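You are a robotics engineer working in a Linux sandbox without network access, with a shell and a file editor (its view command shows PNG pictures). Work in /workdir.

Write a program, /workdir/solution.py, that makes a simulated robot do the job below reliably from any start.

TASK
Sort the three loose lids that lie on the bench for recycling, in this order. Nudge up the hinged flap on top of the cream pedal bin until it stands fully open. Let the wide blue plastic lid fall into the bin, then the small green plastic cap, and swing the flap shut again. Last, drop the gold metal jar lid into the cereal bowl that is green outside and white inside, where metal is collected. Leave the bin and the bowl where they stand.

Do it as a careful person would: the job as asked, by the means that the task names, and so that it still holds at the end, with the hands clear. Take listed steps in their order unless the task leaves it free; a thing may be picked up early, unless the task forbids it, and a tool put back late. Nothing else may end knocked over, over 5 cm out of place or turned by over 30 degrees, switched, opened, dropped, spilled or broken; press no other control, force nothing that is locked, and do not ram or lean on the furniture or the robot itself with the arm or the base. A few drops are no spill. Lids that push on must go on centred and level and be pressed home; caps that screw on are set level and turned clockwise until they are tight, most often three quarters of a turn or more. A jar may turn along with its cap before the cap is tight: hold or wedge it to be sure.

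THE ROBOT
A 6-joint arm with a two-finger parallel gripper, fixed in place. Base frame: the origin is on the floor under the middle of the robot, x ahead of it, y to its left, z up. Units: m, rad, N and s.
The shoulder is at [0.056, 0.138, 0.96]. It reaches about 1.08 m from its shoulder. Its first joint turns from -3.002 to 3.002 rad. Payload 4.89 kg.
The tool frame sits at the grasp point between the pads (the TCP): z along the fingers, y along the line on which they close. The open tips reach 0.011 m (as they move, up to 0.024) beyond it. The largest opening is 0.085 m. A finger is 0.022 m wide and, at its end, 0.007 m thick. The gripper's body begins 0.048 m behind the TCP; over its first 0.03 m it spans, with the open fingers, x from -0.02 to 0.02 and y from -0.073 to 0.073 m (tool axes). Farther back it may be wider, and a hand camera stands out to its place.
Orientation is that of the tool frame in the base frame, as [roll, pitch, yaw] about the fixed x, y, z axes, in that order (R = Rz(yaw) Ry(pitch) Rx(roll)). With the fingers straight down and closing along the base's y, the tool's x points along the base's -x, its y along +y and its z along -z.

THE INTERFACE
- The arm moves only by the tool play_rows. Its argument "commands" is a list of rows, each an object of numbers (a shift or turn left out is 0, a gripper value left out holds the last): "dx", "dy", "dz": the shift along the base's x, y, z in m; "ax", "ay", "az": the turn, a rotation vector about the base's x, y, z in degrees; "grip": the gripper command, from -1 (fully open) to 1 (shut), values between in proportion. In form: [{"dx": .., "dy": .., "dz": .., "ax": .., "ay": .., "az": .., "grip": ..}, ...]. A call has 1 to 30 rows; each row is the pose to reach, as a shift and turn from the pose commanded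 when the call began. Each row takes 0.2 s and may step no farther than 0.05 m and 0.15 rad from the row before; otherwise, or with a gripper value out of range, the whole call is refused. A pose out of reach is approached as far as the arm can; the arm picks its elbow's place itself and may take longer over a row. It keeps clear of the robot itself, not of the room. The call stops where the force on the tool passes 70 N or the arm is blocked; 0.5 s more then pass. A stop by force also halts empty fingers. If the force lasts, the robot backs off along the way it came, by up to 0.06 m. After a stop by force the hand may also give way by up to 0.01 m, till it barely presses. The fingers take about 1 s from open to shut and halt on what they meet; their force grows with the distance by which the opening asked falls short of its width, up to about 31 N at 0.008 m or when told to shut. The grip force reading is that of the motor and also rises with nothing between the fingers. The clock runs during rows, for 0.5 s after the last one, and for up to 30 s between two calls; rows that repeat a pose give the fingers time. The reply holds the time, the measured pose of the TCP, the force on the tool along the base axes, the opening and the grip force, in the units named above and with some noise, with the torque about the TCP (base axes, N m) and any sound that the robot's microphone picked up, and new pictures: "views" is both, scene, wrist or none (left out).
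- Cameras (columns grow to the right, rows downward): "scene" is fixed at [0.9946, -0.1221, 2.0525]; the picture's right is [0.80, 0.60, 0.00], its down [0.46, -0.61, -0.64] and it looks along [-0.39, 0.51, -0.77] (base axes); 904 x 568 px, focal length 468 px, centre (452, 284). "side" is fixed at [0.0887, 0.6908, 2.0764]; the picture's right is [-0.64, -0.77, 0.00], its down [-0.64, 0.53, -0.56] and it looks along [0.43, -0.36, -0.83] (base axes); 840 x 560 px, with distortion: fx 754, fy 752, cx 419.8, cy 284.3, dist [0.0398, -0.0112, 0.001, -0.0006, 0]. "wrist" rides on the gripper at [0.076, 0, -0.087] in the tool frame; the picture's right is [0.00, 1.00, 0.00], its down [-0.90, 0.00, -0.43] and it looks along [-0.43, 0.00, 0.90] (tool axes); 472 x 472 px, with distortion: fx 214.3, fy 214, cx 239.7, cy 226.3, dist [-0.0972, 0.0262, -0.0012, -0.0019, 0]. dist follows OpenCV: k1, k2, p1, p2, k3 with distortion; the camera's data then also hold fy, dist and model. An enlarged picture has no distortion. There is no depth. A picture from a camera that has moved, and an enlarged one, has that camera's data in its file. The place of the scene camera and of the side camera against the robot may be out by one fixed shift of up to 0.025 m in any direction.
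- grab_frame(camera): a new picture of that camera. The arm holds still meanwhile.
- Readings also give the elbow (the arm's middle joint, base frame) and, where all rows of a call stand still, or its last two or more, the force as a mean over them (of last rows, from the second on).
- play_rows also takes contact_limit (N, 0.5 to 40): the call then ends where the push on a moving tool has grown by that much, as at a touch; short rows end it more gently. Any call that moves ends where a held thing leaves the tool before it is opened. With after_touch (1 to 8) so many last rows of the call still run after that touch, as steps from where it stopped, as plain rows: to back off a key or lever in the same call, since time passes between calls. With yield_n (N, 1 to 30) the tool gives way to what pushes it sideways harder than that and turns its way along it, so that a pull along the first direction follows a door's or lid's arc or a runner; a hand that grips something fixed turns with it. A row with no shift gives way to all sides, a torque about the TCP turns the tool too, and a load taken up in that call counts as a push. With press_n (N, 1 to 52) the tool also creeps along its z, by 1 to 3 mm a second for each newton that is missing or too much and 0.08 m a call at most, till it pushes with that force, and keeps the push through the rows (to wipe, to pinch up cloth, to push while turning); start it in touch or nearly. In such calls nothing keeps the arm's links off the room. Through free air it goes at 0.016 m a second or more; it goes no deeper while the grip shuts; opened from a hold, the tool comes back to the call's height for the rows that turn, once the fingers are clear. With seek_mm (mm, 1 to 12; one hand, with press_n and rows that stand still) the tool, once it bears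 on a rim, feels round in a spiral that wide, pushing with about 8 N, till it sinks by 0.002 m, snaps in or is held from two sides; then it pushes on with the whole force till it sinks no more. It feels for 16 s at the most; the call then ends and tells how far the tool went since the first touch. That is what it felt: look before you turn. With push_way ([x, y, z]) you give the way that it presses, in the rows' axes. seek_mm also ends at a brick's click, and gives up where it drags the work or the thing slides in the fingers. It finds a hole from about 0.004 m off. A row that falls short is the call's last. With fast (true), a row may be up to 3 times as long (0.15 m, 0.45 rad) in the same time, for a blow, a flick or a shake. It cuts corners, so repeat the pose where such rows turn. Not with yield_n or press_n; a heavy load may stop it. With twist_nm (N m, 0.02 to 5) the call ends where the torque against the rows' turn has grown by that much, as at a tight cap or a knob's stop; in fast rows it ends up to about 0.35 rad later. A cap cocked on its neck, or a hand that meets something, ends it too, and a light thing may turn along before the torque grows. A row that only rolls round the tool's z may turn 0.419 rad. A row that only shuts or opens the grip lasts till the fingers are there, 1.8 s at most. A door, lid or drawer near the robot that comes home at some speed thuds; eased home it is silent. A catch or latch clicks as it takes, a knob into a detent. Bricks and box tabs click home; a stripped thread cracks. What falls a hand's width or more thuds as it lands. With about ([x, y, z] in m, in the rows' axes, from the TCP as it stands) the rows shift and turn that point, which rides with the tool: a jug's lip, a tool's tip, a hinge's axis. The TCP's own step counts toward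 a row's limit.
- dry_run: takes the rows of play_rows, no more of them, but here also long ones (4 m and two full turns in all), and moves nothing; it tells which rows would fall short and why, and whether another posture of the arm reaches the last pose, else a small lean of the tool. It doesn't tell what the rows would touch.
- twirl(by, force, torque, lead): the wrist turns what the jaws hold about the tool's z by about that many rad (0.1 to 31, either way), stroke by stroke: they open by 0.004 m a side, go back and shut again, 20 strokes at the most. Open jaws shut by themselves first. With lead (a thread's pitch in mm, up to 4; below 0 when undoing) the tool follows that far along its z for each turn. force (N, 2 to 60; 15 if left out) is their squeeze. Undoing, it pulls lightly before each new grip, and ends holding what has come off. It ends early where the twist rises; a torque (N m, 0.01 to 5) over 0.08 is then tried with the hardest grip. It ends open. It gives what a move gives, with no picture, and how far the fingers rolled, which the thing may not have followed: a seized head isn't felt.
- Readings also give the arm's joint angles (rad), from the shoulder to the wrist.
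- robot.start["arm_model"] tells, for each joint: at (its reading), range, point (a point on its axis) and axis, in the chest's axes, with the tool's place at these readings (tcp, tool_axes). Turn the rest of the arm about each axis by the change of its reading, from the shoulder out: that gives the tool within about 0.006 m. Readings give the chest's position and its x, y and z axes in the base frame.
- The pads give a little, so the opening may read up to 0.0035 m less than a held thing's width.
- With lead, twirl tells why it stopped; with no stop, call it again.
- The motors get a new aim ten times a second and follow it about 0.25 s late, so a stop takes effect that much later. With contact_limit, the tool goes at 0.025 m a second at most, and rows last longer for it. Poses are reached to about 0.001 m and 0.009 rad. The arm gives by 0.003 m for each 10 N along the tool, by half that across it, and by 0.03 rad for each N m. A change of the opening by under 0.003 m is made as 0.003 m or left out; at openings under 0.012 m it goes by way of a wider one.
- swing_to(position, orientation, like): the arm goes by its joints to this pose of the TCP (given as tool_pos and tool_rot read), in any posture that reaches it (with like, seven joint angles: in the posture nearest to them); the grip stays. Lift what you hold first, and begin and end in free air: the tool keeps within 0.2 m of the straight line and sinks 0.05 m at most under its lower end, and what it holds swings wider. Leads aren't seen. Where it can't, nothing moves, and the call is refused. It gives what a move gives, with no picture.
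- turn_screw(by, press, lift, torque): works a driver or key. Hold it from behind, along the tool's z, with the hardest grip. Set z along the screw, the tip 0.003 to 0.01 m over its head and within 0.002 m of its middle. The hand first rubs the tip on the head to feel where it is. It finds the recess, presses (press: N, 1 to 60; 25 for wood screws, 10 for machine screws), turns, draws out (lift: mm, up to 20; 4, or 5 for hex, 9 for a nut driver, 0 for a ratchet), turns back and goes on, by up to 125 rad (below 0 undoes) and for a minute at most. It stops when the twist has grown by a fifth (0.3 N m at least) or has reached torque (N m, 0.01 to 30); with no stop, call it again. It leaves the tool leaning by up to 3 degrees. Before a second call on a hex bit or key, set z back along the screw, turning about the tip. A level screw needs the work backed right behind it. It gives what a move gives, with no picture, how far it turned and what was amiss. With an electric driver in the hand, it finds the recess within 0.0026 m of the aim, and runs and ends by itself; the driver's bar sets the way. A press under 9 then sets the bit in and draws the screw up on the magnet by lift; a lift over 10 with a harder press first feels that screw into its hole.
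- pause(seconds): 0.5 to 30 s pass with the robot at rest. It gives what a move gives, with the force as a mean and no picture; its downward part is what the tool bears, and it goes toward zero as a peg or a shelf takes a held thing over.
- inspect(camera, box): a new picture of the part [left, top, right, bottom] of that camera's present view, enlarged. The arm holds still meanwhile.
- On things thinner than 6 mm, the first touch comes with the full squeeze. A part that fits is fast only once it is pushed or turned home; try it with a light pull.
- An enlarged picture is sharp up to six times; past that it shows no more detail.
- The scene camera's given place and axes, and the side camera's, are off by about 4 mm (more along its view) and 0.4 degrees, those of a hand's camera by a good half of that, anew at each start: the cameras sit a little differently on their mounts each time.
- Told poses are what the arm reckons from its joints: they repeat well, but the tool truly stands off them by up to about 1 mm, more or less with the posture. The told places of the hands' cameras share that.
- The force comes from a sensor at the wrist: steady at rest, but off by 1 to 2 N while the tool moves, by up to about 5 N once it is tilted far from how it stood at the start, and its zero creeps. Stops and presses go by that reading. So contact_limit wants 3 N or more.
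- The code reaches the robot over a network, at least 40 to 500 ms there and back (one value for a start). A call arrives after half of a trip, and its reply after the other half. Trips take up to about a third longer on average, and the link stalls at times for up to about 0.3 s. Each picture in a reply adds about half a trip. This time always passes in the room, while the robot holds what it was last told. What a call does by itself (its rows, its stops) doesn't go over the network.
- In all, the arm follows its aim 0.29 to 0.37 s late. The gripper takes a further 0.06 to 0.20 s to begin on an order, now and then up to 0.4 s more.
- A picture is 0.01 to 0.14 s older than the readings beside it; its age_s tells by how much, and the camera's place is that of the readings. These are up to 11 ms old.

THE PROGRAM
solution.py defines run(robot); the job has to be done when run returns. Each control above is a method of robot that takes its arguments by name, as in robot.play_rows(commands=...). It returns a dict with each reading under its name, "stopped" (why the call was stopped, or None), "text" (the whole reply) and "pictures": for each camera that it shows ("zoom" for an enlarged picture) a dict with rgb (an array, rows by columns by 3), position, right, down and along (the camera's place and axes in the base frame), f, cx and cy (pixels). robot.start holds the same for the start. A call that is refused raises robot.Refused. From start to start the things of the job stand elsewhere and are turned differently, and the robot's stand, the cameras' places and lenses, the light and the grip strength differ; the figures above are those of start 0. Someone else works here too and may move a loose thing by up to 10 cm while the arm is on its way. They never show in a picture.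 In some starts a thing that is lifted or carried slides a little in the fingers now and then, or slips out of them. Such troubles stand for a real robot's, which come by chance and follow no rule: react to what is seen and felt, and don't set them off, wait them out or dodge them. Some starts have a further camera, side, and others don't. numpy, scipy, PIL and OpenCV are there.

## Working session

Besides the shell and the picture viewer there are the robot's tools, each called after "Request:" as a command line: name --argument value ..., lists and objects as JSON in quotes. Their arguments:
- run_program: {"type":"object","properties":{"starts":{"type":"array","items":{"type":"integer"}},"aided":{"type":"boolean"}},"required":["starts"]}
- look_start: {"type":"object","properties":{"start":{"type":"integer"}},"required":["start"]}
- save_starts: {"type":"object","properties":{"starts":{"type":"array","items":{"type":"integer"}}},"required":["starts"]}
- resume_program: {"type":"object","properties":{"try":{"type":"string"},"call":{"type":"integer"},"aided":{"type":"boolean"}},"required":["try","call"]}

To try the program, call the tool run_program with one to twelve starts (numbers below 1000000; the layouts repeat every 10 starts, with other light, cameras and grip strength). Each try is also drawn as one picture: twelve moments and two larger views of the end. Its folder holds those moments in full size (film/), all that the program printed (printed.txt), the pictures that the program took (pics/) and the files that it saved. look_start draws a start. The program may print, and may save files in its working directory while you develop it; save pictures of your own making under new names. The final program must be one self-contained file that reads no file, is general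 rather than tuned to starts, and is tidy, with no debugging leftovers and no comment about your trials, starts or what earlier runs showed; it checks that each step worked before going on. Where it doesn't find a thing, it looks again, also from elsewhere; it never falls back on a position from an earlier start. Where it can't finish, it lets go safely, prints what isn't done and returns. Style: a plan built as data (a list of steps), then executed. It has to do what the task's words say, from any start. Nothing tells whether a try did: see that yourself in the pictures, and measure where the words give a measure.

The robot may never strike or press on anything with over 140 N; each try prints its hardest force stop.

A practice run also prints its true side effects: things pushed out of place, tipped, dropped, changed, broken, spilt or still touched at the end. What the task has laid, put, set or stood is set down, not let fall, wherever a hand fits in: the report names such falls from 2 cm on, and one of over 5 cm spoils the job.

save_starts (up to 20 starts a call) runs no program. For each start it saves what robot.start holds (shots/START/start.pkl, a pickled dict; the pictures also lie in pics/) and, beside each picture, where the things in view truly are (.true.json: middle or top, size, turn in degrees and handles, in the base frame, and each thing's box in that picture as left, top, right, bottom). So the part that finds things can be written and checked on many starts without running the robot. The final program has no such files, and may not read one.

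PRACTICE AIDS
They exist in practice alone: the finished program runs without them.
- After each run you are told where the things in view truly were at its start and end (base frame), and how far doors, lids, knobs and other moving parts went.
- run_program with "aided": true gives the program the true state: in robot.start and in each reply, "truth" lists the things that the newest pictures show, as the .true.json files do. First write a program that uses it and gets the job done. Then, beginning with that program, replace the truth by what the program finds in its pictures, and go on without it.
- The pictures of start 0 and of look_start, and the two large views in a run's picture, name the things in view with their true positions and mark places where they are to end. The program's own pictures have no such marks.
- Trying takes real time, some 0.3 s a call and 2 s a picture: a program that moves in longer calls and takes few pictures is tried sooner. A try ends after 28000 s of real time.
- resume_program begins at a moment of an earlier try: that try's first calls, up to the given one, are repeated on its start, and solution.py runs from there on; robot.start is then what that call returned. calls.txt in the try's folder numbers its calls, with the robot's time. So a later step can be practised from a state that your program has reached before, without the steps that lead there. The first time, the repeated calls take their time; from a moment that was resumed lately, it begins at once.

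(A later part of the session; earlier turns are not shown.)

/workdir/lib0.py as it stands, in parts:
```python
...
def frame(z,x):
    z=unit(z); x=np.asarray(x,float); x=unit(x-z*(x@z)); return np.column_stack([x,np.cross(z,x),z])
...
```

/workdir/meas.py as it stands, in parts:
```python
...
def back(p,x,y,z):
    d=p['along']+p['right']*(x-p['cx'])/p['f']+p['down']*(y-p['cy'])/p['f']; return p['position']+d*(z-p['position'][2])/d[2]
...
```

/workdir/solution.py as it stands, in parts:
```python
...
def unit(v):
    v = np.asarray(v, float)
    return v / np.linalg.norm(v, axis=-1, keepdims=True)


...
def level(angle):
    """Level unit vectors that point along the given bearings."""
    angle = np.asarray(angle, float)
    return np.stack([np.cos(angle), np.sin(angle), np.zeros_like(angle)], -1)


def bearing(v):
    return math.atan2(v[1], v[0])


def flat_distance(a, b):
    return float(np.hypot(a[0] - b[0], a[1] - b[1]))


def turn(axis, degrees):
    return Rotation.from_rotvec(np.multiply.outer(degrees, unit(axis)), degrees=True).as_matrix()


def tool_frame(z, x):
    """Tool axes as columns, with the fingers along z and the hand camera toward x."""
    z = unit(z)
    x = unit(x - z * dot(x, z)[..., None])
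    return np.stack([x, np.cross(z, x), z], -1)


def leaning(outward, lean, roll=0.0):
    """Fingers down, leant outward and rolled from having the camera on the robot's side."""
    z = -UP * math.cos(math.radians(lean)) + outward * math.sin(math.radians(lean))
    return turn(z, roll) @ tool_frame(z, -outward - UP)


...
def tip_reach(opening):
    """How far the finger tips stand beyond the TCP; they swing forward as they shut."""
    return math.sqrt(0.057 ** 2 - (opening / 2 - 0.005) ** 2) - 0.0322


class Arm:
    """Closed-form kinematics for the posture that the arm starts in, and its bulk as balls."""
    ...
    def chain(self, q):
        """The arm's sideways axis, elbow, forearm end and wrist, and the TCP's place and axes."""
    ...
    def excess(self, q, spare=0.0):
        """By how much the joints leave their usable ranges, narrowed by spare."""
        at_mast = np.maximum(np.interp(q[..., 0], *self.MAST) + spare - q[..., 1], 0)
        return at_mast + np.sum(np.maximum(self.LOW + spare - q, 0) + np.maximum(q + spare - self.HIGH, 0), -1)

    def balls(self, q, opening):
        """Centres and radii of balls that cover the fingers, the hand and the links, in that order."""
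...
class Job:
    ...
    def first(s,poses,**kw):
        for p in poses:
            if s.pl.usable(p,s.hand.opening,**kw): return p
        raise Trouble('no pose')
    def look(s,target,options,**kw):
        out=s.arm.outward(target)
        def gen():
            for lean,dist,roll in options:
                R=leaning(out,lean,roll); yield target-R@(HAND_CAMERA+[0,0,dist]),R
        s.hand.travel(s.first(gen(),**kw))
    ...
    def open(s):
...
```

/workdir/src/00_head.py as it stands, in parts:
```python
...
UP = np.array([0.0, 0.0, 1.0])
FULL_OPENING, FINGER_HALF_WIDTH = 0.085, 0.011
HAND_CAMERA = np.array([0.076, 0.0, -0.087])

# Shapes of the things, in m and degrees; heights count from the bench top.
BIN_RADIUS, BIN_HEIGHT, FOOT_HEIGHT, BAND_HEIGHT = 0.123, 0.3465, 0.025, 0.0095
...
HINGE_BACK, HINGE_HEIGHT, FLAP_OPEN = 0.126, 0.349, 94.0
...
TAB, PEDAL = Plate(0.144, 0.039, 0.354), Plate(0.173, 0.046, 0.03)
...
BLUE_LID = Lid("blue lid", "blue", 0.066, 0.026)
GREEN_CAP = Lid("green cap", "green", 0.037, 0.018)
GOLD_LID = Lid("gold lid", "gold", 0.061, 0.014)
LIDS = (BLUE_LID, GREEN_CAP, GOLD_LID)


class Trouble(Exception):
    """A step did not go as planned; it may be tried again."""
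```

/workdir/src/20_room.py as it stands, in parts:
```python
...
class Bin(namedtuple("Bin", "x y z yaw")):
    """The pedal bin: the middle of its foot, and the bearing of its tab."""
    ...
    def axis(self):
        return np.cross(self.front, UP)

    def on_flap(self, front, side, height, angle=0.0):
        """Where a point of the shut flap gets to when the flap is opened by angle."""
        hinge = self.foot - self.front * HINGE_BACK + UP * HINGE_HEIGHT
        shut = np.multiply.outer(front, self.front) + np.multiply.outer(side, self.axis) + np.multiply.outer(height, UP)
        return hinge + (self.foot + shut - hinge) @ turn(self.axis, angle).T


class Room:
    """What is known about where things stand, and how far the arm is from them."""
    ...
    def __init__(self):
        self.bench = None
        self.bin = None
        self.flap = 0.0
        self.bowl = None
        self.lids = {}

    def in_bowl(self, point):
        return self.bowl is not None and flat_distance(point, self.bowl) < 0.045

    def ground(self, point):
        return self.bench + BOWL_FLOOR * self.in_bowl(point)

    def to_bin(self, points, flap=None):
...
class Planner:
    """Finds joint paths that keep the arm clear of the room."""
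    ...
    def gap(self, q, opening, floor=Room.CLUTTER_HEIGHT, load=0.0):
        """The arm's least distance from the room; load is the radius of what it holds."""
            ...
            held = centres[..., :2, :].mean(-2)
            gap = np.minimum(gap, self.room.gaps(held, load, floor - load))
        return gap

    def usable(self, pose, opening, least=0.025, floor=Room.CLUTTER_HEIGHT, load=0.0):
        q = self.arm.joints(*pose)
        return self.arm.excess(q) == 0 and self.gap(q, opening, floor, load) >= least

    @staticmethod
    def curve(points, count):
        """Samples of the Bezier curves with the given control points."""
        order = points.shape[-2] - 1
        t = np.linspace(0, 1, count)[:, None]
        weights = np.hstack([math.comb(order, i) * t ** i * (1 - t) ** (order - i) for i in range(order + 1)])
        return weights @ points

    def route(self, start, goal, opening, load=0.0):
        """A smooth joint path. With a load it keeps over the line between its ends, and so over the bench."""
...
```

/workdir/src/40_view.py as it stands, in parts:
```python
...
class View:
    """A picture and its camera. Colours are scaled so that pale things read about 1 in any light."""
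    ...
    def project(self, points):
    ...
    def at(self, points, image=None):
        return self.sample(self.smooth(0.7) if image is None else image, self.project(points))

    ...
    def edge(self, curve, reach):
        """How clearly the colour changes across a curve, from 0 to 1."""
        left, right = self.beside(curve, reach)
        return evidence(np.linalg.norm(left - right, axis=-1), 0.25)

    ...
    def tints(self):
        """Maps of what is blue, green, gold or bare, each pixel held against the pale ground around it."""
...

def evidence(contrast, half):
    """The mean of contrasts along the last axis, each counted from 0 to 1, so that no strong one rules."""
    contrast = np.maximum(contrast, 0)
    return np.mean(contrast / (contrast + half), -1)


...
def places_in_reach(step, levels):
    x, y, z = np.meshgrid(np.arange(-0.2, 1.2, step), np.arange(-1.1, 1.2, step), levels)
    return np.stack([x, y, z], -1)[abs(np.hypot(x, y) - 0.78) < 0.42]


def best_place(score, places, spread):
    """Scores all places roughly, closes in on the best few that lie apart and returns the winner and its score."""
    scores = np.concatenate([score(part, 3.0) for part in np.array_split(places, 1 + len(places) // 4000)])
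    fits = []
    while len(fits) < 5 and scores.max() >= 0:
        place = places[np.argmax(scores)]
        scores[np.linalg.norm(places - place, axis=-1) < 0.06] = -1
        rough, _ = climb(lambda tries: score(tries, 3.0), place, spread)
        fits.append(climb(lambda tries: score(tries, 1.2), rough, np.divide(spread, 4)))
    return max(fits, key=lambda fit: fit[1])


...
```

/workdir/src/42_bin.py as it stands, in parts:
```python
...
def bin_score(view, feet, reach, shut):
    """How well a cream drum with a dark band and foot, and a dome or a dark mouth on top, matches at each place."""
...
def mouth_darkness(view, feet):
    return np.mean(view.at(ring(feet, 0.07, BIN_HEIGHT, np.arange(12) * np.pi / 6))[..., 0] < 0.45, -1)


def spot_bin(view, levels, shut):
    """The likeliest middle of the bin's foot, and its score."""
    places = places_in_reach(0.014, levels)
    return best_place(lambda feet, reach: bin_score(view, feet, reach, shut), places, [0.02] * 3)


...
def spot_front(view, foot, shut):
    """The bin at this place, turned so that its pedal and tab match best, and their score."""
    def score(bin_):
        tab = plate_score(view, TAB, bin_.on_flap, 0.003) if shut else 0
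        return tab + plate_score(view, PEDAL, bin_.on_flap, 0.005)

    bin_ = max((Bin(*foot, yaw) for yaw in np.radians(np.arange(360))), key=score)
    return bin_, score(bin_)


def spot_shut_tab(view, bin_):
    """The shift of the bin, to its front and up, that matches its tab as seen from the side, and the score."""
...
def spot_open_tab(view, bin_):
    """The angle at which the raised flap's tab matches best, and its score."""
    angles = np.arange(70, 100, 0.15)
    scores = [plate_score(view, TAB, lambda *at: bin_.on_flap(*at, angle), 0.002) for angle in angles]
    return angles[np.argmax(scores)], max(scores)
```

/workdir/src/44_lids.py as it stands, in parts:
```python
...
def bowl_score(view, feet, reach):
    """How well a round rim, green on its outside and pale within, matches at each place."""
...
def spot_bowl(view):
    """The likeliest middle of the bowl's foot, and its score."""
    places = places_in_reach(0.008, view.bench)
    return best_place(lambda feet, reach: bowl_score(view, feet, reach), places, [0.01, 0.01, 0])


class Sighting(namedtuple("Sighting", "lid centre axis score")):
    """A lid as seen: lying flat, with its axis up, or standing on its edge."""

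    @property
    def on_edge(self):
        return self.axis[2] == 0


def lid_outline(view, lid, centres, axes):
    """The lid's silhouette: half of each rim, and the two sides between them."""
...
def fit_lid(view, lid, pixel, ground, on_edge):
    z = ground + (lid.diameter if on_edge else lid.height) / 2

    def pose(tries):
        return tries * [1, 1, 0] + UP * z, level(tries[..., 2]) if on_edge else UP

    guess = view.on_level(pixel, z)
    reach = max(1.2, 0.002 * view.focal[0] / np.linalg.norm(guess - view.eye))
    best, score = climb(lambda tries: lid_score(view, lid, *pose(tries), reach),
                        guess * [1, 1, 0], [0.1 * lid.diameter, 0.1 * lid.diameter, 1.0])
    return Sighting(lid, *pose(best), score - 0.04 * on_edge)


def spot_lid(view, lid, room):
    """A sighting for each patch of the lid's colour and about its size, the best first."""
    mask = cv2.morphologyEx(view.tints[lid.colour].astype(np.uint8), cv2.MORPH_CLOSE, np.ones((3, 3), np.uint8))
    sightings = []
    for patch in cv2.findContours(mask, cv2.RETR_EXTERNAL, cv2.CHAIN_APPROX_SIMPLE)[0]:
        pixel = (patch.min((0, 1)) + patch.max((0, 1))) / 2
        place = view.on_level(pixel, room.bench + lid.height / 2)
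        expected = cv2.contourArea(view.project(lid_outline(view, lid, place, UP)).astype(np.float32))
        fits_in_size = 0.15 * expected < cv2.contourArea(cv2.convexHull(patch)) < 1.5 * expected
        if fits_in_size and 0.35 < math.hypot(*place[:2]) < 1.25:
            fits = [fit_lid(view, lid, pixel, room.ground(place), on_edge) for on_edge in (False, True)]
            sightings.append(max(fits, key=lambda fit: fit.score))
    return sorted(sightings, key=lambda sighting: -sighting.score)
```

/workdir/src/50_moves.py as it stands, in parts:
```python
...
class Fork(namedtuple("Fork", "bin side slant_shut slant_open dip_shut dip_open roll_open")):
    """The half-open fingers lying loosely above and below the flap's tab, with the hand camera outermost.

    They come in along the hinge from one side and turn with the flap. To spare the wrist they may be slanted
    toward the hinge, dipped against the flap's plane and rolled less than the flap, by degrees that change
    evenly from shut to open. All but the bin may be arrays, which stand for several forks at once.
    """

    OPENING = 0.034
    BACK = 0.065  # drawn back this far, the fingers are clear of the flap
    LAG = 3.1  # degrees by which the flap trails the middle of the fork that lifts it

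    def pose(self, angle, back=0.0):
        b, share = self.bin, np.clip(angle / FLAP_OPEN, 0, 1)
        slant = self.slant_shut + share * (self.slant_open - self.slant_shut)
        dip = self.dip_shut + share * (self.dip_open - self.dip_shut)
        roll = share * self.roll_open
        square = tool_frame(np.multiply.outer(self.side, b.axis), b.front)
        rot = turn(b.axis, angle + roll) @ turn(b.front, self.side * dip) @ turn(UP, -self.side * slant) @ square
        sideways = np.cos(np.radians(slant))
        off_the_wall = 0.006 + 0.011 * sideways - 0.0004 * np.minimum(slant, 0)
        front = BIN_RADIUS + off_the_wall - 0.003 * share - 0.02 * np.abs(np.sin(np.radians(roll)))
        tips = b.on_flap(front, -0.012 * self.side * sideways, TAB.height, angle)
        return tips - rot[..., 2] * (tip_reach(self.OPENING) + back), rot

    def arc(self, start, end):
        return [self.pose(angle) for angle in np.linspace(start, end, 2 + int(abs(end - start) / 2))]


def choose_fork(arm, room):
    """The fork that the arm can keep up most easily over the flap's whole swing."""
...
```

```bash
cd /workdir && cp -r src src_v1 && python3 - <<'E'
import re
def sub(f,a,b):
    s=open(f).read(); assert s.count(a)==1,(f,a,s.count(a)); open(f,'w').write(s.replace(a,b))

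sub('src/00_head.py','''    """A step did not go as planned; it may be tried again."""
''','''    """A step did not go as planned; it may be tried again."""


class Missing(Trouble):
    """A thing was looked for everywhere and not seen."""
''')
sub('src/00_head.py','LIDS = (BLUE_LID, GREEN_CAP, GOLD_LID)\n','')
sub('src/00_head.py','HAND_CAMERA = np.array([0.076, 0.0, -0.087])\n','HAND_CAMERA = np.array([0.076, 0.0, -0.087])\nBENCH_HEIGHTS = np.arange(0.72, 1.01, 0.06)\n')
sub('src/20_room.py','        self.lids = {}\n','')
sub('src/20_room.py','''    def ground(self, point):''','''    def over_bin(self, point):
        return flat_distance(point, self.bin) < BIN_RADIUS + 0.04

    def ground(self, point):''')
sub('src/20_room.py','''    @staticmethod
    def curve''','''    def first_usable(self, poses, opening, load=0.0):
        return next((pose for pose in poses if self.usable(pose, opening, load=load)), None)

    @staticmethod
    def curve''')

sub('src/40_view.py','''def evidence(contrast''','''class Sighting(namedtuple("Sighting", "place score axis", defaults=[UP])):
    """A round thing as seen: the foot of the bin or the bowl, or the middle of a lid."""

    @property
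    def on_edge(self):
        return self.axis[2] == 0

    def agrees(self, other):
        return flat_distance(self.place, other.place) < 0.015 and abs(self.axis @ other.axis) > 0.93


def evidence(contrast''')
sub('src/40_view.py','''and returns the winner and its score."""''','''and returns the winner."""''')
sub('src/40_view.py','''    return max(fits, key=lambda fit: fit[1])''','''    return Sighting(*max(fits, key=lambda fit: fit[1]))''')
sub('src/42_bin.py','''def spot_bin(view, levels, shut):
    """The likeliest middle of the bin's foot, and its score."""
    places = places_in_reach(0.014, levels)
    return best_place(lambda feet, reach: bin_score(view, feet, reach, shut), places, [0.02] * 3)
''','''def spot_bin(view):
    """The likeliest sightings of the bin, taken as shut and as open."""
    places = places_in_reach(0.014, BENCH_HEIGHTS)
    return [best_place(lambda feet, reach: bin_score(view, feet, reach, shut), places, [0.02] * 3)
            for shut in (True, False)]
''')
sub('src/42_bin.py','''    """The bin at this place, turned so that its pedal and tab match best, and their score."""''','''    """The bin at this place, turned so that its pedal and tab match best."""''')
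sub('src/42_bin.py','''    bin_ = max((Bin(*foot, yaw) for yaw in np.radians(np.arange(360))), key=score)
    return bin_, score(bin_)
''','''    return max((Bin(*foot, yaw) for yaw in np.radians(np.arange(360))), key=score)
''')
sub('src/44_lids.py','''    """The likeliest middle of the bowl's foot, and its score."""
    places = places_in_reach(0.008, view.bench)
    return best_place(lambda feet, reach: bowl_score(view, feet, reach), places, [0.01, 0.01, 0])


class Sighting(namedtuple("Sighting", "lid centre axis score")):
    """A lid as seen: lying flat, with its axis up, or standing on its edge."""

    @property
    def on_edge(self):
        return self.axis[2] == 0
''','''    places = places_in_reach(0.008, view.bench)
    return [best_place(lambda feet, reach: bowl_score(view, feet, reach), places, [0.01, 0.01, 0])]
''')
sub('src/44_lids.py','''    return Sighting(lid, *pose(best), score - 0.04 * on_edge)''','''    centre, axis = pose(best)
    return Sighting(centre, score - 0.04 * on_edge, axis)''')
sub('src/44_lids.py','''about its size, the best first."""''','''about its size."""''')
sub('src/44_lids.py','''    return sorted(sightings, key=lambda sighting: -sighting.score)''','''    return sightings''')

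sub('src/50_moves.py','''    OPENING = 0.034
    BACK = 0.065  # drawn back this far, the fingers are clear of the flap
    LAG = 3.1  # degrees by which the flap trails the middle of the fork that lifts it
''','''    OPENING = 0.038
    BACK = 0.065  # drawn back this far, the fingers are clear of the flap
''')
sub('src/50_moves.py','''        sideways = np.cos(np.radians(slant))
        off_the_wall = 0.006 + 0.011 * sideways - 0.0004 * np.minimum(slant, 0)
        front = BIN_RADIUS + off_the_wall - 0.003 * share - 0.02 * np.abs(np.sin(np.radians(roll)))
        tips = b.on_flap(front, -0.012 * self.side * sideways, TAB.height, angle)
''','''        sideways, askew = np.cos(np.radians(slant)), np.abs(np.sin(np.radians(roll)))
        off_the_wall = 0.0095 + FINGER_HALF_WIDTH * sideways - 0.0004 * np.minimum(slant, 0)
        front = BIN_RADIUS + off_the_wall - 0.003 * share - 0.02 * askew
        tips = b.on_flap(front, -0.012 * self.side * sideways, TAB.height - 0.006 * askew, angle)
''')
E
cat > src/30_hand.py <<'E'
# ---------------------------------------------------------------- moving the robot

class Hand:
    """The robot's controls, in terms of poses in the base frame."""

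    def __init__(self, robot, planner):
        self.robot, self.planner, self.arm = robot, planner, planner.arm
        self.load = 0.0  # the radius of what is held
        self.last_held_at = None
        self.asked_opening = FULL_OPENING
        self.note(robot.start)

    def note(self, reply):
        self.reply = reply
        self.pos = np.array(reply["tool_pos"], float)
        self.rot = Rotation.from_euler("xyz", reply["tool_rot"]).as_matrix()
        self.opening = float(np.clip(reply["width"], 0, FULL_OPENING))
        if self.load:
            self.last_held_at = self.pos
            if self.opening < self.asked_opening + 0.004 or "left the tool" in (reply["stopped"] or ""):
                self.load = 0.0

    @property
    def joints(self):
        return self.arm.joints(self.pos, self.rot)

    def row(self, pos, rot):
        values = [*(pos - self.pos), *Rotation.from_matrix(rot @ self.rot.T).as_rotvec(degrees=True)]
        return dict(zip(("dx", "dy", "dz", "ax", "ay", "az"), map(float, values)))

    def follow(self, poses, step=0.035, **guard):
        """Goes through the poses at up to step a row. Tells whether the last one was reached without a stop."""
        places = np.array([self.pos] + [pos for pos, _ in poses])
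        turns = Rotation.from_matrix([self.rot] + [rot for _, rot in poses])
        lengths = np.maximum(np.linalg.norm(np.diff(places, axis=0), axis=1) / step,
                             (turns[1:] * turns[:-1].inv()).magnitude() / min(0.13, 5 * step))
        marks = np.concatenate([[0], np.cumsum(lengths + 1e-6)])
        times = np.linspace(0, marks[-1], math.ceil(marks[-1]) + 1)[1:]
        rots = Slerp(marks, turns)(times).as_matrix()
        stops = np.column_stack([np.interp(times, marks, places[:, i]) for i in range(3)])
        for part in np.array_split(np.arange(len(times)), math.ceil(len(times) / 23)):
            self.note(self.robot.play_rows(commands=[self.row(stops[i], rots[i]) for i in part], **guard))
            if self.reply["stopped"] or np.linalg.norm(self.pos - stops[part[-1]]) > 0.012:
                return False
        return True

    def move(self, poses, step=0.035, **guard):
        load = self.load
        arrived = self.follow(poses, step, **guard)
        if load and not self.load:
            raise Trouble("it slipped out of the fingers")
        if not arrived:
            raise Trouble("the arm stopped short: %s" % (self.reply["stopped"] or "out of reach"))

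    def travel(self, pose):
        """Goes to the pose by a planned way."""
        path = self.planner.route(self.joints, self.arm.joints(*pose), self.opening, self.load)
        self.move(list(zip(*self.arm.pose(path[1:]))), 0.03 if self.load else 0.035)

    def backed(self, distance):
        return self.pos - self.rot[:, 2] * distance, self.rot

    @contextmanager
    def venture(self, back, height=0.0):
        """Whatever happens within, the hand then draws back along its fingers and rises to at least the height."""
        try:
            yield
        finally:
            clear, rot = self.backed(back)
            above = clear + UP * max(height - clear[2], 0)
            if not self.follow([(clear, rot), (above, rot)], 0.015):
                self.follow([(above, rot)], 0.015, contact_limit=10)

    def set_opening(self, opening):
        self.load, self.asked_opening = 0.0, float(np.clip(opening, 0, FULL_OPENING))
        self.note(self.robot.play_rows(commands=[{"grip": 1 - 2 * self.asked_opening / FULL_OPENING}]))

    def rest(self, seconds=0.6):
        """Holds still, and returns the mean force on the tool meanwhile."""
        self.note(self.robot.pause(seconds=seconds))
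        return np.array(self.reply.get("mean force", self.reply["force"]), float)

    def heard(self, sound):
        return any(line.startswith("heard") and sound in line for line in self.reply["text"].splitlines())


E
cat > src/52_grasp.py <<'E'
# ---------------------------------------------------------------- the fingers at a lid

class Grasp(namedtuple("Grasp", "place width closing tilt")):
    """Fingers that close level, along a bearing, on a lid's middle; they may be tilted about that line."""

    BACK = 0.06  # they come in along their own length from this far
    RISE = 0.16  # and come down to there from this high

    @property
    def opening(self):
        return min(self.width + 0.02, FULL_OPENING)

    def pose(self, back=0.0, rise=0.0):
        line = level(self.closing)
        rot = turn(line, self.tilt) @ tool_frame(-UP, np.cross(UP, line))
        tilt = math.radians(self.tilt)
        pads = self.place + UP * (FINGER_HALF_WIDTH * abs(math.sin(tilt)) + 0.002 + rise)
        return pads - rot[:, 2] * (tip_reach(self.width) - 0.008 + back), rot


def choose_grasp(planner, lid, sighting, view, failed):
    """The most upright grasp that keeps off the bin, the bowl and whatever else the view shows round the lid."""
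    arm, room = planner.arm, planner.room
    clutter = 1 - view.tints["bare"]
    outline = sighting.place + 1.15 * (lid_outline(view, lid, sighting.place, sighting.axis) - sighting.place)
    cv2.fillConvexPoly(clutter, cv2.convexHull(view.project(outline).round().astype(np.int32)), 0)
    around = level(np.arange(8) * np.pi / 4)
    stages = [(0, 0), (Grasp.BACK, 0), (Grasp.BACK, Grasp.RISE / 2), (Grasp.BACK, Grasp.RISE)]

    def cost(grasp):
        q = arm.joints(*map(np.array, zip(*(grasp.pose(*stage) for stage in stages))))
        if arm.excess(q).max() > 0 or np.abs(np.diff(q, axis=0)).max() > 0.7:
            return np.inf
        centres, radii = arm.balls(q, grasp.opening)
        gaps = room.gaps(centres, radii, -1.0)
        if gaps[:, Arm.FINGER_BALLS:].min() < 0.003 or planner.gap(q[-1], grasp.opening) < Planner.LEAST_GAP:
            return np.inf
        points = centres[0, :, None] + radii[:, None, None] * around
        lowness = np.exp(-(centres[0, :, 2] - radii - room.bench) / 0.04)
        alike = sum(np.exp(-np.linalg.norm(grasp.pose()[1] - old.pose()[1]) / 0.8)
                    for old in failed if flat_distance(old.place, grasp.place) < 0.02)
        return (abs(grasp.tilt) / 100 + abs(q[0, 5]) / 20 + max(0.012 - gaps.min(), 0) * 100
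                + view.at(points, clutter).mean(-1) @ lowness + alike)

    if sighting.on_edge:
        lines = [((lid.height, lid.diameter)[i % 2], bearing(sighting.axis) + i * np.pi / 2) for i in range(4)]
    else:
        lines = [(lid.diameter, closing) for closing in np.radians(np.arange(0, 360, 15))]
    grasps = [Grasp(sighting.place, *line, tilt) for line in lines for tilt in range(-45, 46, 15)]
    costs = [cost(grasp) for grasp in grasps]
    if min(costs) == np.inf:
        raise Trouble("the %s lies where the hand cannot take it" % lid.name)
    return grasps[np.argmin(costs)]


E
cat > src/54_scout.py <<'E'
# ---------------------------------------------------------------- looking for things

class Scout:
    """Finds things: a glimpse in any view gives a lead, and a close look with the hand camera settles it."""

    CLEAR_SIGHT = unit([-0.2, 0.0, 1.0])  # in tool axes: well inside the hand camera's view, and past the fingers

    def __init__(self, hand):
        self.hand, self.robot, self.planner = hand, hand.robot, hand.planner
        self.arm, self.room = hand.arm, hand.planner.room

    def view(self, camera="wrist"):
        return View(self.robot.grab_frame(camera=camera)["pictures"][camera], self.room.bench)

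    def view_from(self, poses):
        """The hand camera's view from the first of the poses that the arm can take, if any."""
        pose = self.planner.first_usable(poses, self.hand.opening, self.hand.load)
        if pose is None:
            return None
        self.hand.travel(pose)
        return self.view()

    def look_at(self, target, distance, slants=(0, 12, 24, 36, 48)):
        """A view of the target that the bin doesn't block, slanted from straight down by the first slant possible."""
        outward = self.arm.outward(target)

        def poses():
            for slant, aside in itertools.product(slants, (0, 45, -45, 90, -90)):
                sight = leaning(turn(UP, aside) @ outward, slant)[:, 2]
                if self.room.to_bin(target - np.outer(np.linspace(0.3, 1, 12), sight * distance)).min() > 0.01:
                    for roll, lean in itertools.product((0, 50, -50, 100, -100), (0, 15, 30)):
                        rot = leaning(outward, lean, roll)
                        if sight @ rot @ self.CLEAR_SIGHT > 0.95:
                            yield target - sight * distance - rot @ HAND_CAMERA, rot

        return self.view_from(poses())

    def look_at_bin(self, foot):
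        room = self.room
        if room.bin is None or flat_distance(foot, room.bin) > 0.015:
            room.bin, room.bench = Bin(*foot, room.bin.yaw if room.bin else 0.0), foot[2]
        stands = ((30, 0.17, 0.53), (30, 0.14, 0.52), (30, 0.21, 0.53), (40, 0.17, 0.53), (40, 0.25, 0.53))
        return self.view_from((foot - level(bearing(foot)) * short + UP * height, leaning(self.arm.outward(foot), lean))
                              for lean, short, height in stands)

    def fixed_views(self):
        return (self.view(camera) for camera in self.robot.start["pictures"] if camera != "wrist")

    def sweep(self):
        """Views from as high as the hand is, with the whole arm turned to either side."""
        home = self.hand.joints
        for pan in (0.0, 0.4, -0.4, -0.8):
            goal = home + [pan, 0, 0, 0, 0, 0]
            if self.arm.excess(goal) == 0:
                self.hand.move(list(zip(*self.arm.pose(np.linspace(self.hand.joints, goal, 12)))))
                yield self.view()

    def survey(self, place):
        """Views from high over the place and its surroundings."""
        outward = level(bearing(place))
        for out, left in ((0, 0), (0.22, 0), (0.1, -0.25), (0.1, 0.25), (0.3, -0.25), (0.3, 0.25), (0.1, -0.5)):
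            spot = place + outward * out + np.cross(UP, outward) * left
            view = self.look_at(np.array([*spot[:2], self.room.bench]), 0.46)
            if view:
                yield view

    def search(self, name, known, views, spot, look, likely, sure):
        """Follows up the known place and each likely sighting in the views; returns a sure sighting and its view."""
        def best_first(view, least):
            return sorted((s for s in spot(view) if s.score >= least), key=lambda s: -s.score) if view else []

        leads = (sighting.place for view in views for sighting in best_first(view, likely))
        tried = []
        for place in itertools.chain([] if known is None else [known], leads):
            while all(flat_distance(place, old) > 0.035 for old in tried):
                tried.append(place)
                view = look(place)
                for sighting in best_first(view, sure)[:1]:
                    if flat_distance(sighting.place, place) <= 0.035:
                        return sighting, view
                    place = sighting.place
        raise Missing("the %s is nowhere to be seen" % name)

    def find_bin(self):
        """Places the bin, and tells from its mouth whether the flap is up."""
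        room, known = self.room, self.room.bin
        sighting, view = self.search("bin", known and known.foot, itertools.chain(self.fixed_views(), self.sweep()),
                                     spot_bin, self.look_at_bin, 0.4, 0.42)
        shut = mouth_darkness(view, sighting.place) < 0.5
        if known and np.linalg.norm(sighting.place - known.foot) < 0.015:
            room.bin = Bin(*(sighting.place + 2 * known.foot) / 3, known.yaw)
        else:
            room.bin = spot_front(view, sighting.place, shut)
        room.bench, room.flap = room.bin.z, 0.0 if shut else FLAP_OPEN

    def find_bowl(self):
        room = self.room
        views = itertools.chain(self.fixed_views(), self.survey(self.beside_bin()))
        sighting, _ = self.search("bowl", room.bowl, views, spot_bowl,
                                  lambda foot: self.look_at(foot + UP * 0.05, 0.3, (36, 45, 24, 54)), 0.3, 0.33)
        room.bowl = sighting.place

    def find_lid(self, lid, near=None):
        """A sighting of the lid from above, and its view; near is where it is expected, if anywhere."""
        views = itertools.chain(self.fixed_views(), self.survey(self.beside_bin() if near is None else near))
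        return self.search(lid.name, near, views, lambda view: spot_lid(view, lid, self.room),
                           lambda place: self.look_at(place, 0.35), 0.28, 0.36)

    def beside_bin(self):
        """A place on the bench next to the bin, on the side toward the middle of the robot's reach."""
        foot = self.room.bin.foot
        return turn(UP, -25.0) @ foot


E
cat > src/60_job.py <<'E'
# ---------------------------------------------------------------- the job

class Job:
    """The steps of the job. Each checks its result, raises Trouble if it is amiss, and can then be taken again."""

    def __init__(self, robot):
        self.arm, self.room = Arm(robot.start), Room()
        self.planner = Planner(self.arm, self.room)
        self.hand = Hand(robot, self.planner)
        self.scout = Scout(self.hand)
        self.grasps = []  # those tried, in their order
        self.last_seen = {}

    def rise(self):
        """Straight up from the starting pose, and the hand camera tipped toward the bench."""
        hand = self.hand
        tops = (hand.pos + UP * height for height in np.arange(0.2, 0, -0.02))
        top = next((top for top in tops if self.arm.excess(self.arm.joints(top, hand.rot)) == 0), hand.pos)
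        hand.move([(top, hand.rot)])
        hand.move([(top, leaning(self.arm.outward(top), 30))])

    def find_things(self):
        self.scout.find_bin()
        self.scout.find_bowl()

    # The flap

    def sight_tab(self):
        """Corrects the bin's place by its shut tab, or the flap's angle by its raised one."""
        room, view = self.room, self.scout.view()
        if room.flap:
            angle, score = spot_open_tab(view, room.bin)
            shift = np.zeros(3)
        else:
            shift, score = spot_shut_tab(view, room.bin)
            angle = 0.0
        if score < 0.3 or np.linalg.norm(shift) > 0.015:
            raise Trouble("the flap's tab is not where it should be")
        room.bin, room.flap = Bin(*(room.bin.foot + 0.6 * shift), room.bin.yaw), angle

    @contextmanager
    def fork_on_tab(self):
        """Slips the fingers round the tab, and off it again afterwards."""
        hand, room = self.hand, self.room
        fork = choose_fork(self.arm, room)
        hand.set_opening(Fork.OPENING)
        hand.travel(fork.pose(room.flap, Fork.BACK))
        self.sight_tab()
        fork = fork._replace(bin=room.bin)
        hand.move([fork.pose(room.flap, Fork.BACK)], 0.01)
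        with hand.venture(Fork.BACK):
            hand.move([fork.pose(room.flap)], 0.004, contact_limit=4)
            yield fork

    def open_flap(self):
        hand, room = self.hand, self.room
        self.scout.find_bin()
        with self.fork_on_tab() as fork:
            nearly = FLAP_OPEN - 1
            for start, end, step in ((0, 10, 0.008), (10, 85, 0.016), (85, nearly, 0.007)):
                if room.flap < end:
                    hand.move(fork.arc(max(start, room.flap), end), step)
            room.flap = FLAP_OPEN
            stop = self.feel_for_stop(fork, nearly)
            hand.move([fork.pose(stop - 2)], 0.005)
        self.sight_tab()
        if room.flap < FLAP_OPEN - 3:
            raise Trouble("the flap did not stay fully open")

    def feel_for_stop(self, fork, start):
        """Nudges the flap on by half a degree at a time, and returns the fork's angle when it pushes back."""
        free = self.hand.rest()
        for angle in np.arange(start + 0.5, FLAP_OPEN + 7, 0.5):
            self.hand.move([fork.pose(angle)])
            if (free - self.hand.rest()) @ turn(fork.bin.axis, angle) @ UP > 1.7:
                return angle
        raise Trouble("the flap's stop was not felt")

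    def shut_flap(self):
        room = self.room
        self.scout.find_bin()
        if room.flap:
            with self.fork_on_tab() as fork:
                for start, end, step in ((room.flap, 65, 0.008), (65, 9, 0.016), (9, 0, 0.003)):
                    self.hand.move(fork.arc(start, end), step)
                room.flap = 0.0
            self.sight_tab()

    # The lids

    def find_lid(self, lid):
        self.hand.set_opening(FULL_OPENING)
        sighting, view = self.scout.find_lid(lid, self.last_seen.get(lid))
        self.last_seen[lid] = sighting.place
        return sighting, view

    def pick(self, lid, sighting, view):
        """Comes down to the lid, looks again from close by, and takes it if it still lies as it did."""
        hand = self.hand
        for _ in range(3):
            grasp = choose_grasp(self.planner, lid, sighting, view, self.grasps)
            above = grasp.pose(Grasp.BACK, Grasp.RISE)
            hand.set_opening(grasp.opening)
            hand.travel(above)
            with hand.venture(Grasp.BACK, above[0][2]):
                self.grasps.append(grasp)
                hand.move([grasp.pose(Grasp.BACK)], 0.005, contact_limit=6)
                closer = max(spot_lid(self.scout.view(), lid, self.room), key=lambda s: s.score, default=None)
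                if closer is None or closer.score < 0.3:
                    raise Trouble("the %s is no longer in front of the hand" % lid.name)
                if closer.agrees(sighting):
                    self.close_on(lid, grasp._replace(place=closer.place), closer.on_edge)
                    break
                sighting = closer
                self.grasps.pop()
        if not hand.load:
            raise Trouble("the %s did not come up with the hand" % lid.name)

    def close_on(self, lid, grasp, on_edge):
        """Feels for the ground beside a flat lid, lifts the tips by as much as they swing forward, and grips."""
        hand = self.hand
        hand.move([grasp.pose(Grasp.BACK)], 0.01)
        if not (hand.follow([grasp.pose(0.005)], 0.004, contact_limit=5)
                and hand.follow([grasp.pose(0 if on_edge else -0.028)], 0.002, contact_limit=5)):
            hand.move([hand.backed(tip_reach(grasp.width) - tip_reach(grasp.opening) + 0.003)], 0.005)
        hand.set_opening(grasp.width - 0.014)
        if abs(hand.opening - grasp.width) > 0.005:
            missed = hand.opening
            hand.set_opening(grasp.opening)
            raise Trouble("the fingers closed to %.3f m, not on the %s" % (missed, lid.name))
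        hand.load = lid.diameter / 2

    def into_bin(self, lid):
        hand, room = self.hand, self.room
        if not hand.load:
            try:
                self.pick(lid, *self.find_lid(lid))
            except Missing:
                if lid not in self.last_seen or hand.last_held_at is None or not room.over_bin(hand.last_held_at):
                    raise
                print("The %s left the fingers over the bin and is not on the bench: taken to be inside." % lid.name)
                hand.last_held_at = None
                return
        mouth = room.bin.foot + room.bin.front * 0.02 + UP * BIN_HEIGHT
        view = self.scout.view_from((mouth + UP * height, leaning(self.arm.outward(mouth), lean))
                                    for height in (0.06, 0.08, 0.1) for lean in (40, 30, 50))
        if view is None or mouth_darkness(view, room.bin.foot) < 0.6:
            self.scout.find_bin()
            raise Trouble("the bin's mouth is not under the hand")
        hand.set_opening(FULL_OPENING)
        landed = hand.heard("thud")
        hand.rest(1.0)
        if not (landed or hand.heard("thud")):
            raise Trouble("the %s was not heard to land" % lid.name)
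        hand.last_held_at = None

    def into_bowl(self, lid):
        hand, room = self.hand, self.room
        if not hand.load:
            sighting, view = self.find_lid(lid)
            if room.in_bowl(sighting.place):
                return
            self.pick(lid, sighting, view)
        self.scout.find_bowl()
        opening = min(hand.opening + 0.012, FULL_OPENING)
        for lean, height in itertools.product((0, 10, 20, 30, 40), (0.04, 0.05, 0.06, 0.07, 0.09)):
            rot = leaning(self.arm.outward(room.bowl), lean)
            above, inside = (room.bowl + UP * 0.2, rot), (room.bowl + UP * height, rot)
            if self.planner.usable(above, opening) and self.planner.usable(inside, opening, least=0.005, floor=0):
                break
        else:
            raise Trouble("the hand cannot reach into the bowl")
        self.set_down(above, inside, opening)
        self.last_seen[lid] = room.bowl
        if not room.in_bowl(self.find_lid(lid)[0].place):
            raise Trouble("the %s is not in the bowl" % lid.name)

    def set_down(self, above, below, opening):
        """Lowers what is held to the pose, or until it touches, and lets go."""
        hand = self.hand
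        hand.travel(above)
        with hand.venture(0.0, above[0][2]):
            hand.follow([below], 0.005, contact_limit=5)
            hand.set_opening(opening)

    def let_go(self):
        """Puts a lid that is still held back where it was taken from."""
        if self.hand.load:
            grasp = self.grasps[-1]
            self.set_down(grasp.pose(0, Grasp.RISE), grasp.pose(-0.005), grasp.opening)


Step = namedtuple("Step", "words action things", defaults=[()])
PLAN = [
    Step("raise the hand", Job.rise),
    Step("find the bin and the bowl", Job.find_things),
    Step("open the flap fully", Job.open_flap),
    Step("let the blue lid fall into the bin", Job.into_bin, [BLUE_LID]),
    Step("let the green cap fall into the bin", Job.into_bin, [GREEN_CAP]),
    Step("shut the flap", Job.shut_flap),
    Step("drop the gold lid into the bowl", Job.into_bowl, [GOLD_LID]),
]
LET_GO = Step("let go safely", Job.let_go)
TRIES = 6


def run(robot):
    job = Job(robot)

    def succeeds(step):
        for _ in range(TRIES):
            try:
                step.action(job, *step.things)
                return True
            except (Trouble, robot.Refused) as trouble:
                print("Trying to %s: %s." % (step.words, trouble))
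                job.hand.rest(2.0)
        return False

    for done, step in enumerate(PLAN):
        if not succeeds(step):
            succeeds(LET_GO)
            print("Not done: %s." % "; ".join(rest.words for rest in PLAN[done:]))
            return
    print("All steps are done.")
E
cat > debug.py <<'E'


# ---- dev only
def _dbg():
    import time
    T=lambda j:'%6.1f'%j.reply['time_s']
    r3=lambda v:np.round(np.asarray(v,float),3).tolist()
    g=globals()
    def wrap(name,fmt):
        f=g[name]
        def w(*a,**k):
            out=f(*a,**k); print('     ',name,fmt(out,*a)); return out
        g[name]=w
    ss=lambda o,*a:' '.join('%s %.2f%s'%(r3(s.place),s.score,'E%d'%np.degrees(bearing(s.axis)) if s.on_edge else '') for s in sorted(o,key=lambda s:-s.score)[:3] if s.score>.15)+' eye%s'%np.round(a[0].eye,2).tolist()
    wrap('spot_bin',ss); wrap('spot_bowl',ss); wrap('spot_lid',ss)
    wrap('spot_front',lambda o,*a:'%.1f'%np.degrees(o.yaw))
    wrap('spot_shut_tab',lambda o,*a:'%s %.2f'%(r3(o[0]),o[1])); wrap('spot_open_tab',lambda o,*a:'%.1f %.2f'%o)
    wrap('choose_fork',lambda o,*a:r3(o[1:])); wrap('choose_grasp',lambda o,*a:'%s w%.3f cl%.0f tilt%d'%(r3(o.place),o.width,np.degrees(o.closing),o.tilt))
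    f0=Job.feel_for_stop
    def ffs(s,*a):
        o=f0(s,*a); print('      stop',o); return o
    Job.feel_for_stop=ffs
    n0=Hand.note
    def note(s,r):
        n0(s,r)
        ex=[l for l in r['text'].split('\n') if l.startswith('heard')]
        if r['stopped'] or ex: print(T(s),r['tool_pos'],'F',r['force'],'w',r['width'],(r['stopped'] or '')[:60],ex)
    Hand.note=note
    s0=Hand.set_opening
    def so(s,o):
        s0(s,o)
        if abs(s.opening-o)>.003: print(T(s),'grip',r3(s.pos),s.opening)
    Hand.set_opening=so
    m0=g['mouth_darkness']
    def md(v,f):
        o=m0(v,f)
        if np.ndim(o)==0: print('      mouth %.2f'%o)
        return o
    g['mouth_darkness']=md
_dbg()
E
cat > build.sh <<'E'
#!/bin/bash
cd /workdir; cat src/*.py > solution.py; [ "$1" = d ] && cat debug.py >> solution.py; python3 -c "import solution" && wc -l solution.py
E
chmod +x build.sh; ./build.sh d; sed -i 's/\[0-5\]/[0-6]/' lib.py; echo 'LIDS=(BLUE_LID,GREEN_CAP,GOLD_LID)' >> lib.py
```

```text
1185 solution.py
```

Request:
run_program --starts '[0]'

```text
start 0: the program ran to its end; ended at 246 s after 122 calls; force stops 0; side effects: none; picture: runs/010_start0/film.png
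truly, at the start (base frame, m): pedal bin lid middle [0.48, 0.482, 1.263], turned to -0.0 degrees (shut 0.0, open 94.0); lid middle [0.834, 0.127, 0.913], turned -45.0 degrees; pedal bin middle [0.481, 0.481, 1.072], turned -135.0 degrees; lid middle [0.665, 0.24, 0.909], turned -45.0 degrees; lid middle [0.764, 0.198, 0.907], turned -45.0 degrees; cereal bowl middle [0.938, 0.351, 0.934], turned 68.0 degrees
truly, at the end (base frame, m): pedal bin lid middle [0.48, 0.482, 1.263], turned to -0.0 degrees (shut 0.0, open 94.0); lid middle [0.402, 0.471, 0.937], turned -123.0 degrees; pedal bin middle [0.481, 0.481, 1.072], turned -135.0 degrees; lid middle [0.952, 0.353, 0.921], turned -37.0 degrees; cereal bowl middle [0.938, 0.351, 0.934], turned 68.0 degrees; kitchen scale tare button middle [1.032, 0.473, 0.919], slid to -0.0 (shut 0.0, open 0.002); mug middle [1.054, 0.163, 0.947], turned 155.0 degrees; sink stopper middle [1.124, 0.304, 0.917], turned -45.0 degrees; kettle lid middle [0.823, 0.704, 1.115], turned to -0.0 degrees (shut 0.0, open 82.0); kitchen scale middle [1.054, 0.573, 0.909], turned -45.0 degrees; measuring jug middle [1.209, 0.46, 0.972], turned -45.0 degrees; kettle middle [0.804, 0.724, 1.014], turned 135.0 degrees
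truly, parts that move: pedal bin lid turns from 0 (shut) to 94 (open) degrees: -0 at the start, -0 to 94 on the way, -0 at the end; kitchen scale tare button slides from 0 (shut) to 2 (open) mm: -0 at the start, -0 to -0 on the way, -0 at the end; kettle lid turns from 0 (shut) to 82 (open) degrees: -0 at the start, -0 to -0 on the way, -0 at the end; pedal turns from 0 (shut) to 6 (open) degrees: -0 at the start, -0 to -0 on the way, -0 at the end; toaster browning dial turns from 0 (shut) to 250 (open) degrees: 100 at the start, 100 to 100 on the way, 100 at the end; toaster cancel button slides from 0 (shut) to 2 (open) mm: -0 at the start, -0 to -0 on the way, -0 at the end; toaster lever slides from 0 (shut) to 76 (open) mm: -0 at the start, -0 to -0 on the way, -0 at the end; cutlery drawer slides from 0 (shut) to 380 (open) mm: 0.1 at the start, 0.1 to 0.1 on the way, 0.1 at the end
      spot_bin [0.474, 0.476, 0.92] 0.58 [0.484, 0.465, 0.941] 0.22 eye[0.99, -0.12, 2.05]
      spot_bin [0.484, 0.48, 0.898] 0.66 [0.484, 0.479, 0.899] 0.22 eye[0.27, 0.29, 1.49]
      mouth 0.00
      spot_front 133.0
      spot_bowl [0.93, 0.358, 0.898] 0.55 eye[0.99, -0.12, 2.05]
      spot_bowl [0.941, 0.349, 0.898] 0.55 eye[0.76, 0.31, 1.19]
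      spot_bin [0.484, 0.48, 0.898] 0.67 [0.483, 0.479, 0.9] 0.22 eye[0.28, 0.29, 1.47]
      mouth 0.00
      choose_fork [1.0, 0.0, 15.0, 0.0, 0.0, -12.0]
      spot_shut_tab [-0.003, 0.003, 0.003] 0.49
      stop 98.0
      spot_open_tab 94.0 0.46
      spot_lid [0.827, 0.128, 0.911] 0.59 [1.01, 0.172, 0.931] 0.20E-12 eye[0.99, -0.12, 2.05]
      spot_lid [0.833, 0.126, 0.911] 0.54 [1.044, 0.154, 0.931] 0.29E5 eye[0.83, 0.13, 1.26]
      choose_grasp [0.833, 0.126, 0.911] w0.066 cl90 tilt0
      spot_lid [0.835, 0.127, 0.911] 0.53 eye[0.76, 0.13, 1.07]
  97.0 [0.8346, 0.1266, 0.9106] F [0.5, 0.5, 1.1] w 0.0851 stopped in row 12: the force on the tool changed by as much  []
  99.6 grip [0.835, 0.127, 0.92] 0.0653
      mouth 1.00
 113.8 [0.4684, 0.4961, 1.3262] F [-0.7, -0.1, -0.3] w 0.0851  ['heard: thud']
      spot_lid [0.653, 0.243, 0.907] 0.67 eye[0.99, -0.12, 2.05]
      spot_lid [0.666, 0.24, 0.907] 0.61 eye[0.65, 0.24, 1.26]
      choose_grasp [0.666, 0.24, 0.907] w0.037 cl120 tilt0
      spot_lid [0.665, 0.239, 0.907] 0.63 eye[0.6, 0.2, 1.07]
 141.9 [0.6645, 0.2396, 0.9193] F [0.3, 0.6, 1.2] w 0.0573 stopped in row 8: the force on the tool changed by as much a []
 144.6 grip [0.665, 0.24, 0.926] 0.0358
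      mouth 0.92
 158.6 [0.469, 0.4959, 1.3063] F [-0.8, 0.2, -0.6] w 0.0851  ['heard: thud']
      spot_bin [0.485, 0.481, 0.894] 0.67 [0.604, 0.259, 0.845] 0.22 eye[0.27, 0.3, 1.47]
      mouth 1.00
      choose_fork [1.0, 0.0, 15.0, 0.0, 0.0, -12.0]
      spot_open_tab 93.9 0.42
      spot_shut_tab [-0.002, 0.002, 0.003] 0.49
      spot_lid [0.753, 0.202, 0.905] 0.51 eye[0.99, -0.12, 2.05]
      spot_lid [0.764, 0.197, 0.905] 0.46 eye[0.75, 0.2, 1.26]
      choose_grasp [0.764, 0.197, 0.905] w0.061 cl90 tilt0
      spot_lid [0.763, 0.199, 0.905] 0.50 eye[0.69, 0.2, 1.07]
 220.4 [0.7634, 0.1984, 0.9122] F [0.6, 0.3, 1.1] w 0.0816 stopped in row 9: the force on the tool changed by as much a []
 223.1 grip [0.763, 0.198, 0.922] 0.0608
      spot_bowl [0.941, 0.349, 0.898] 0.42 eye[0.77, 0.31, 1.19]
      spot_lid [0.96, 0.354, 0.913] 0.46 eye[0.8, 0.32, 1.22]
All steps are done.
```

View /workdir/runs/010_start0/film.png

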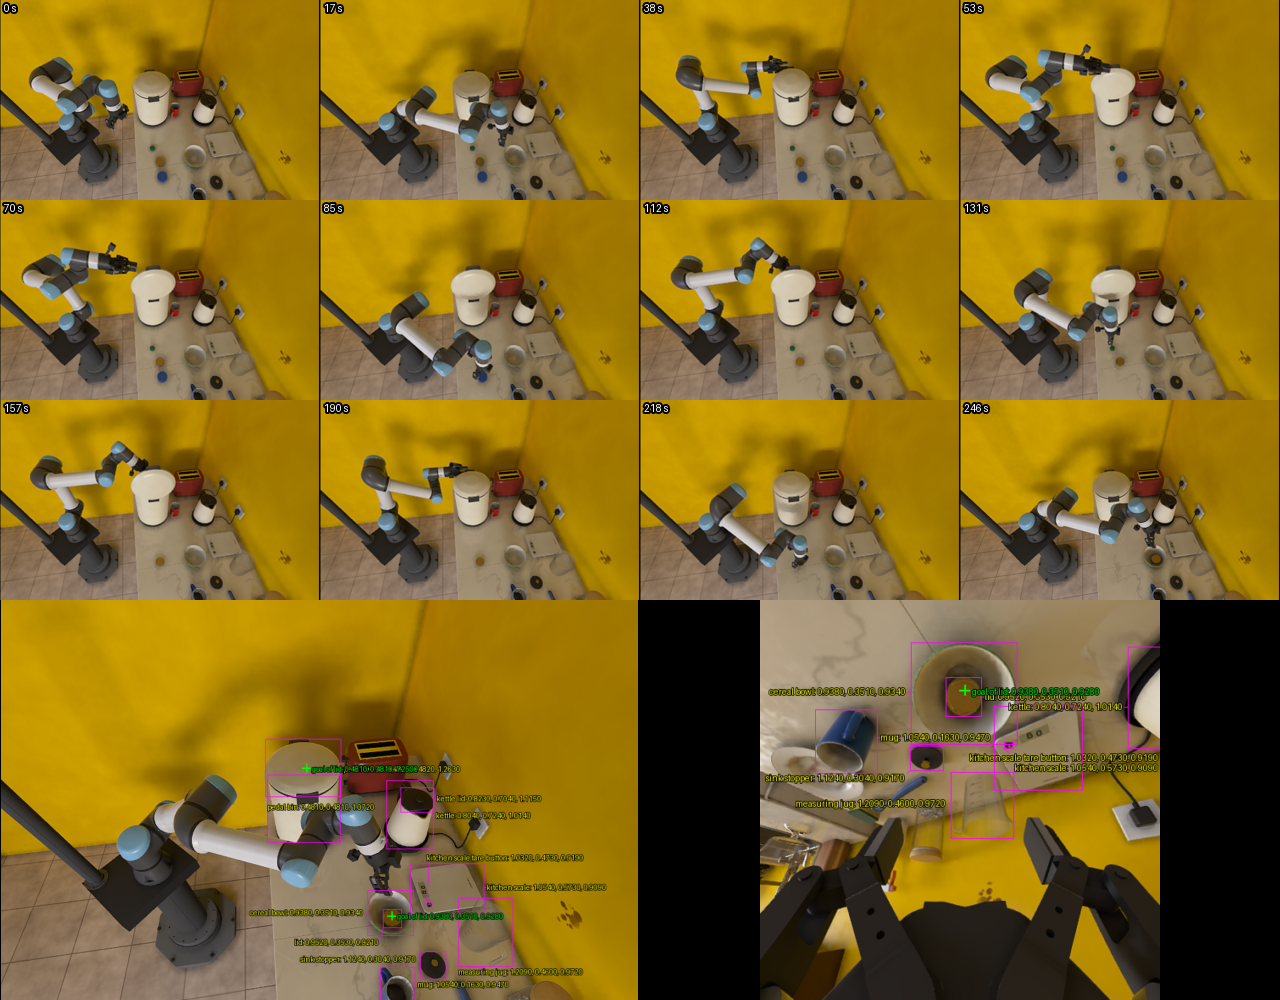

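```bash
cd /workdir && python3 - <<'E'
s=open('debug.py').read()
s=s.replace("    import time\n","    import builtins\n    def print(*a):\n        with open('log.txt','a') as f: builtins.print(*a,file=f)\n    def both(*a):\n        print(*a); builtins.print(*a)\n    globals()['print']=both\n")
open('debug.py','w').write(s)
E
./build.sh d
```

```text
1190 solution.py
```

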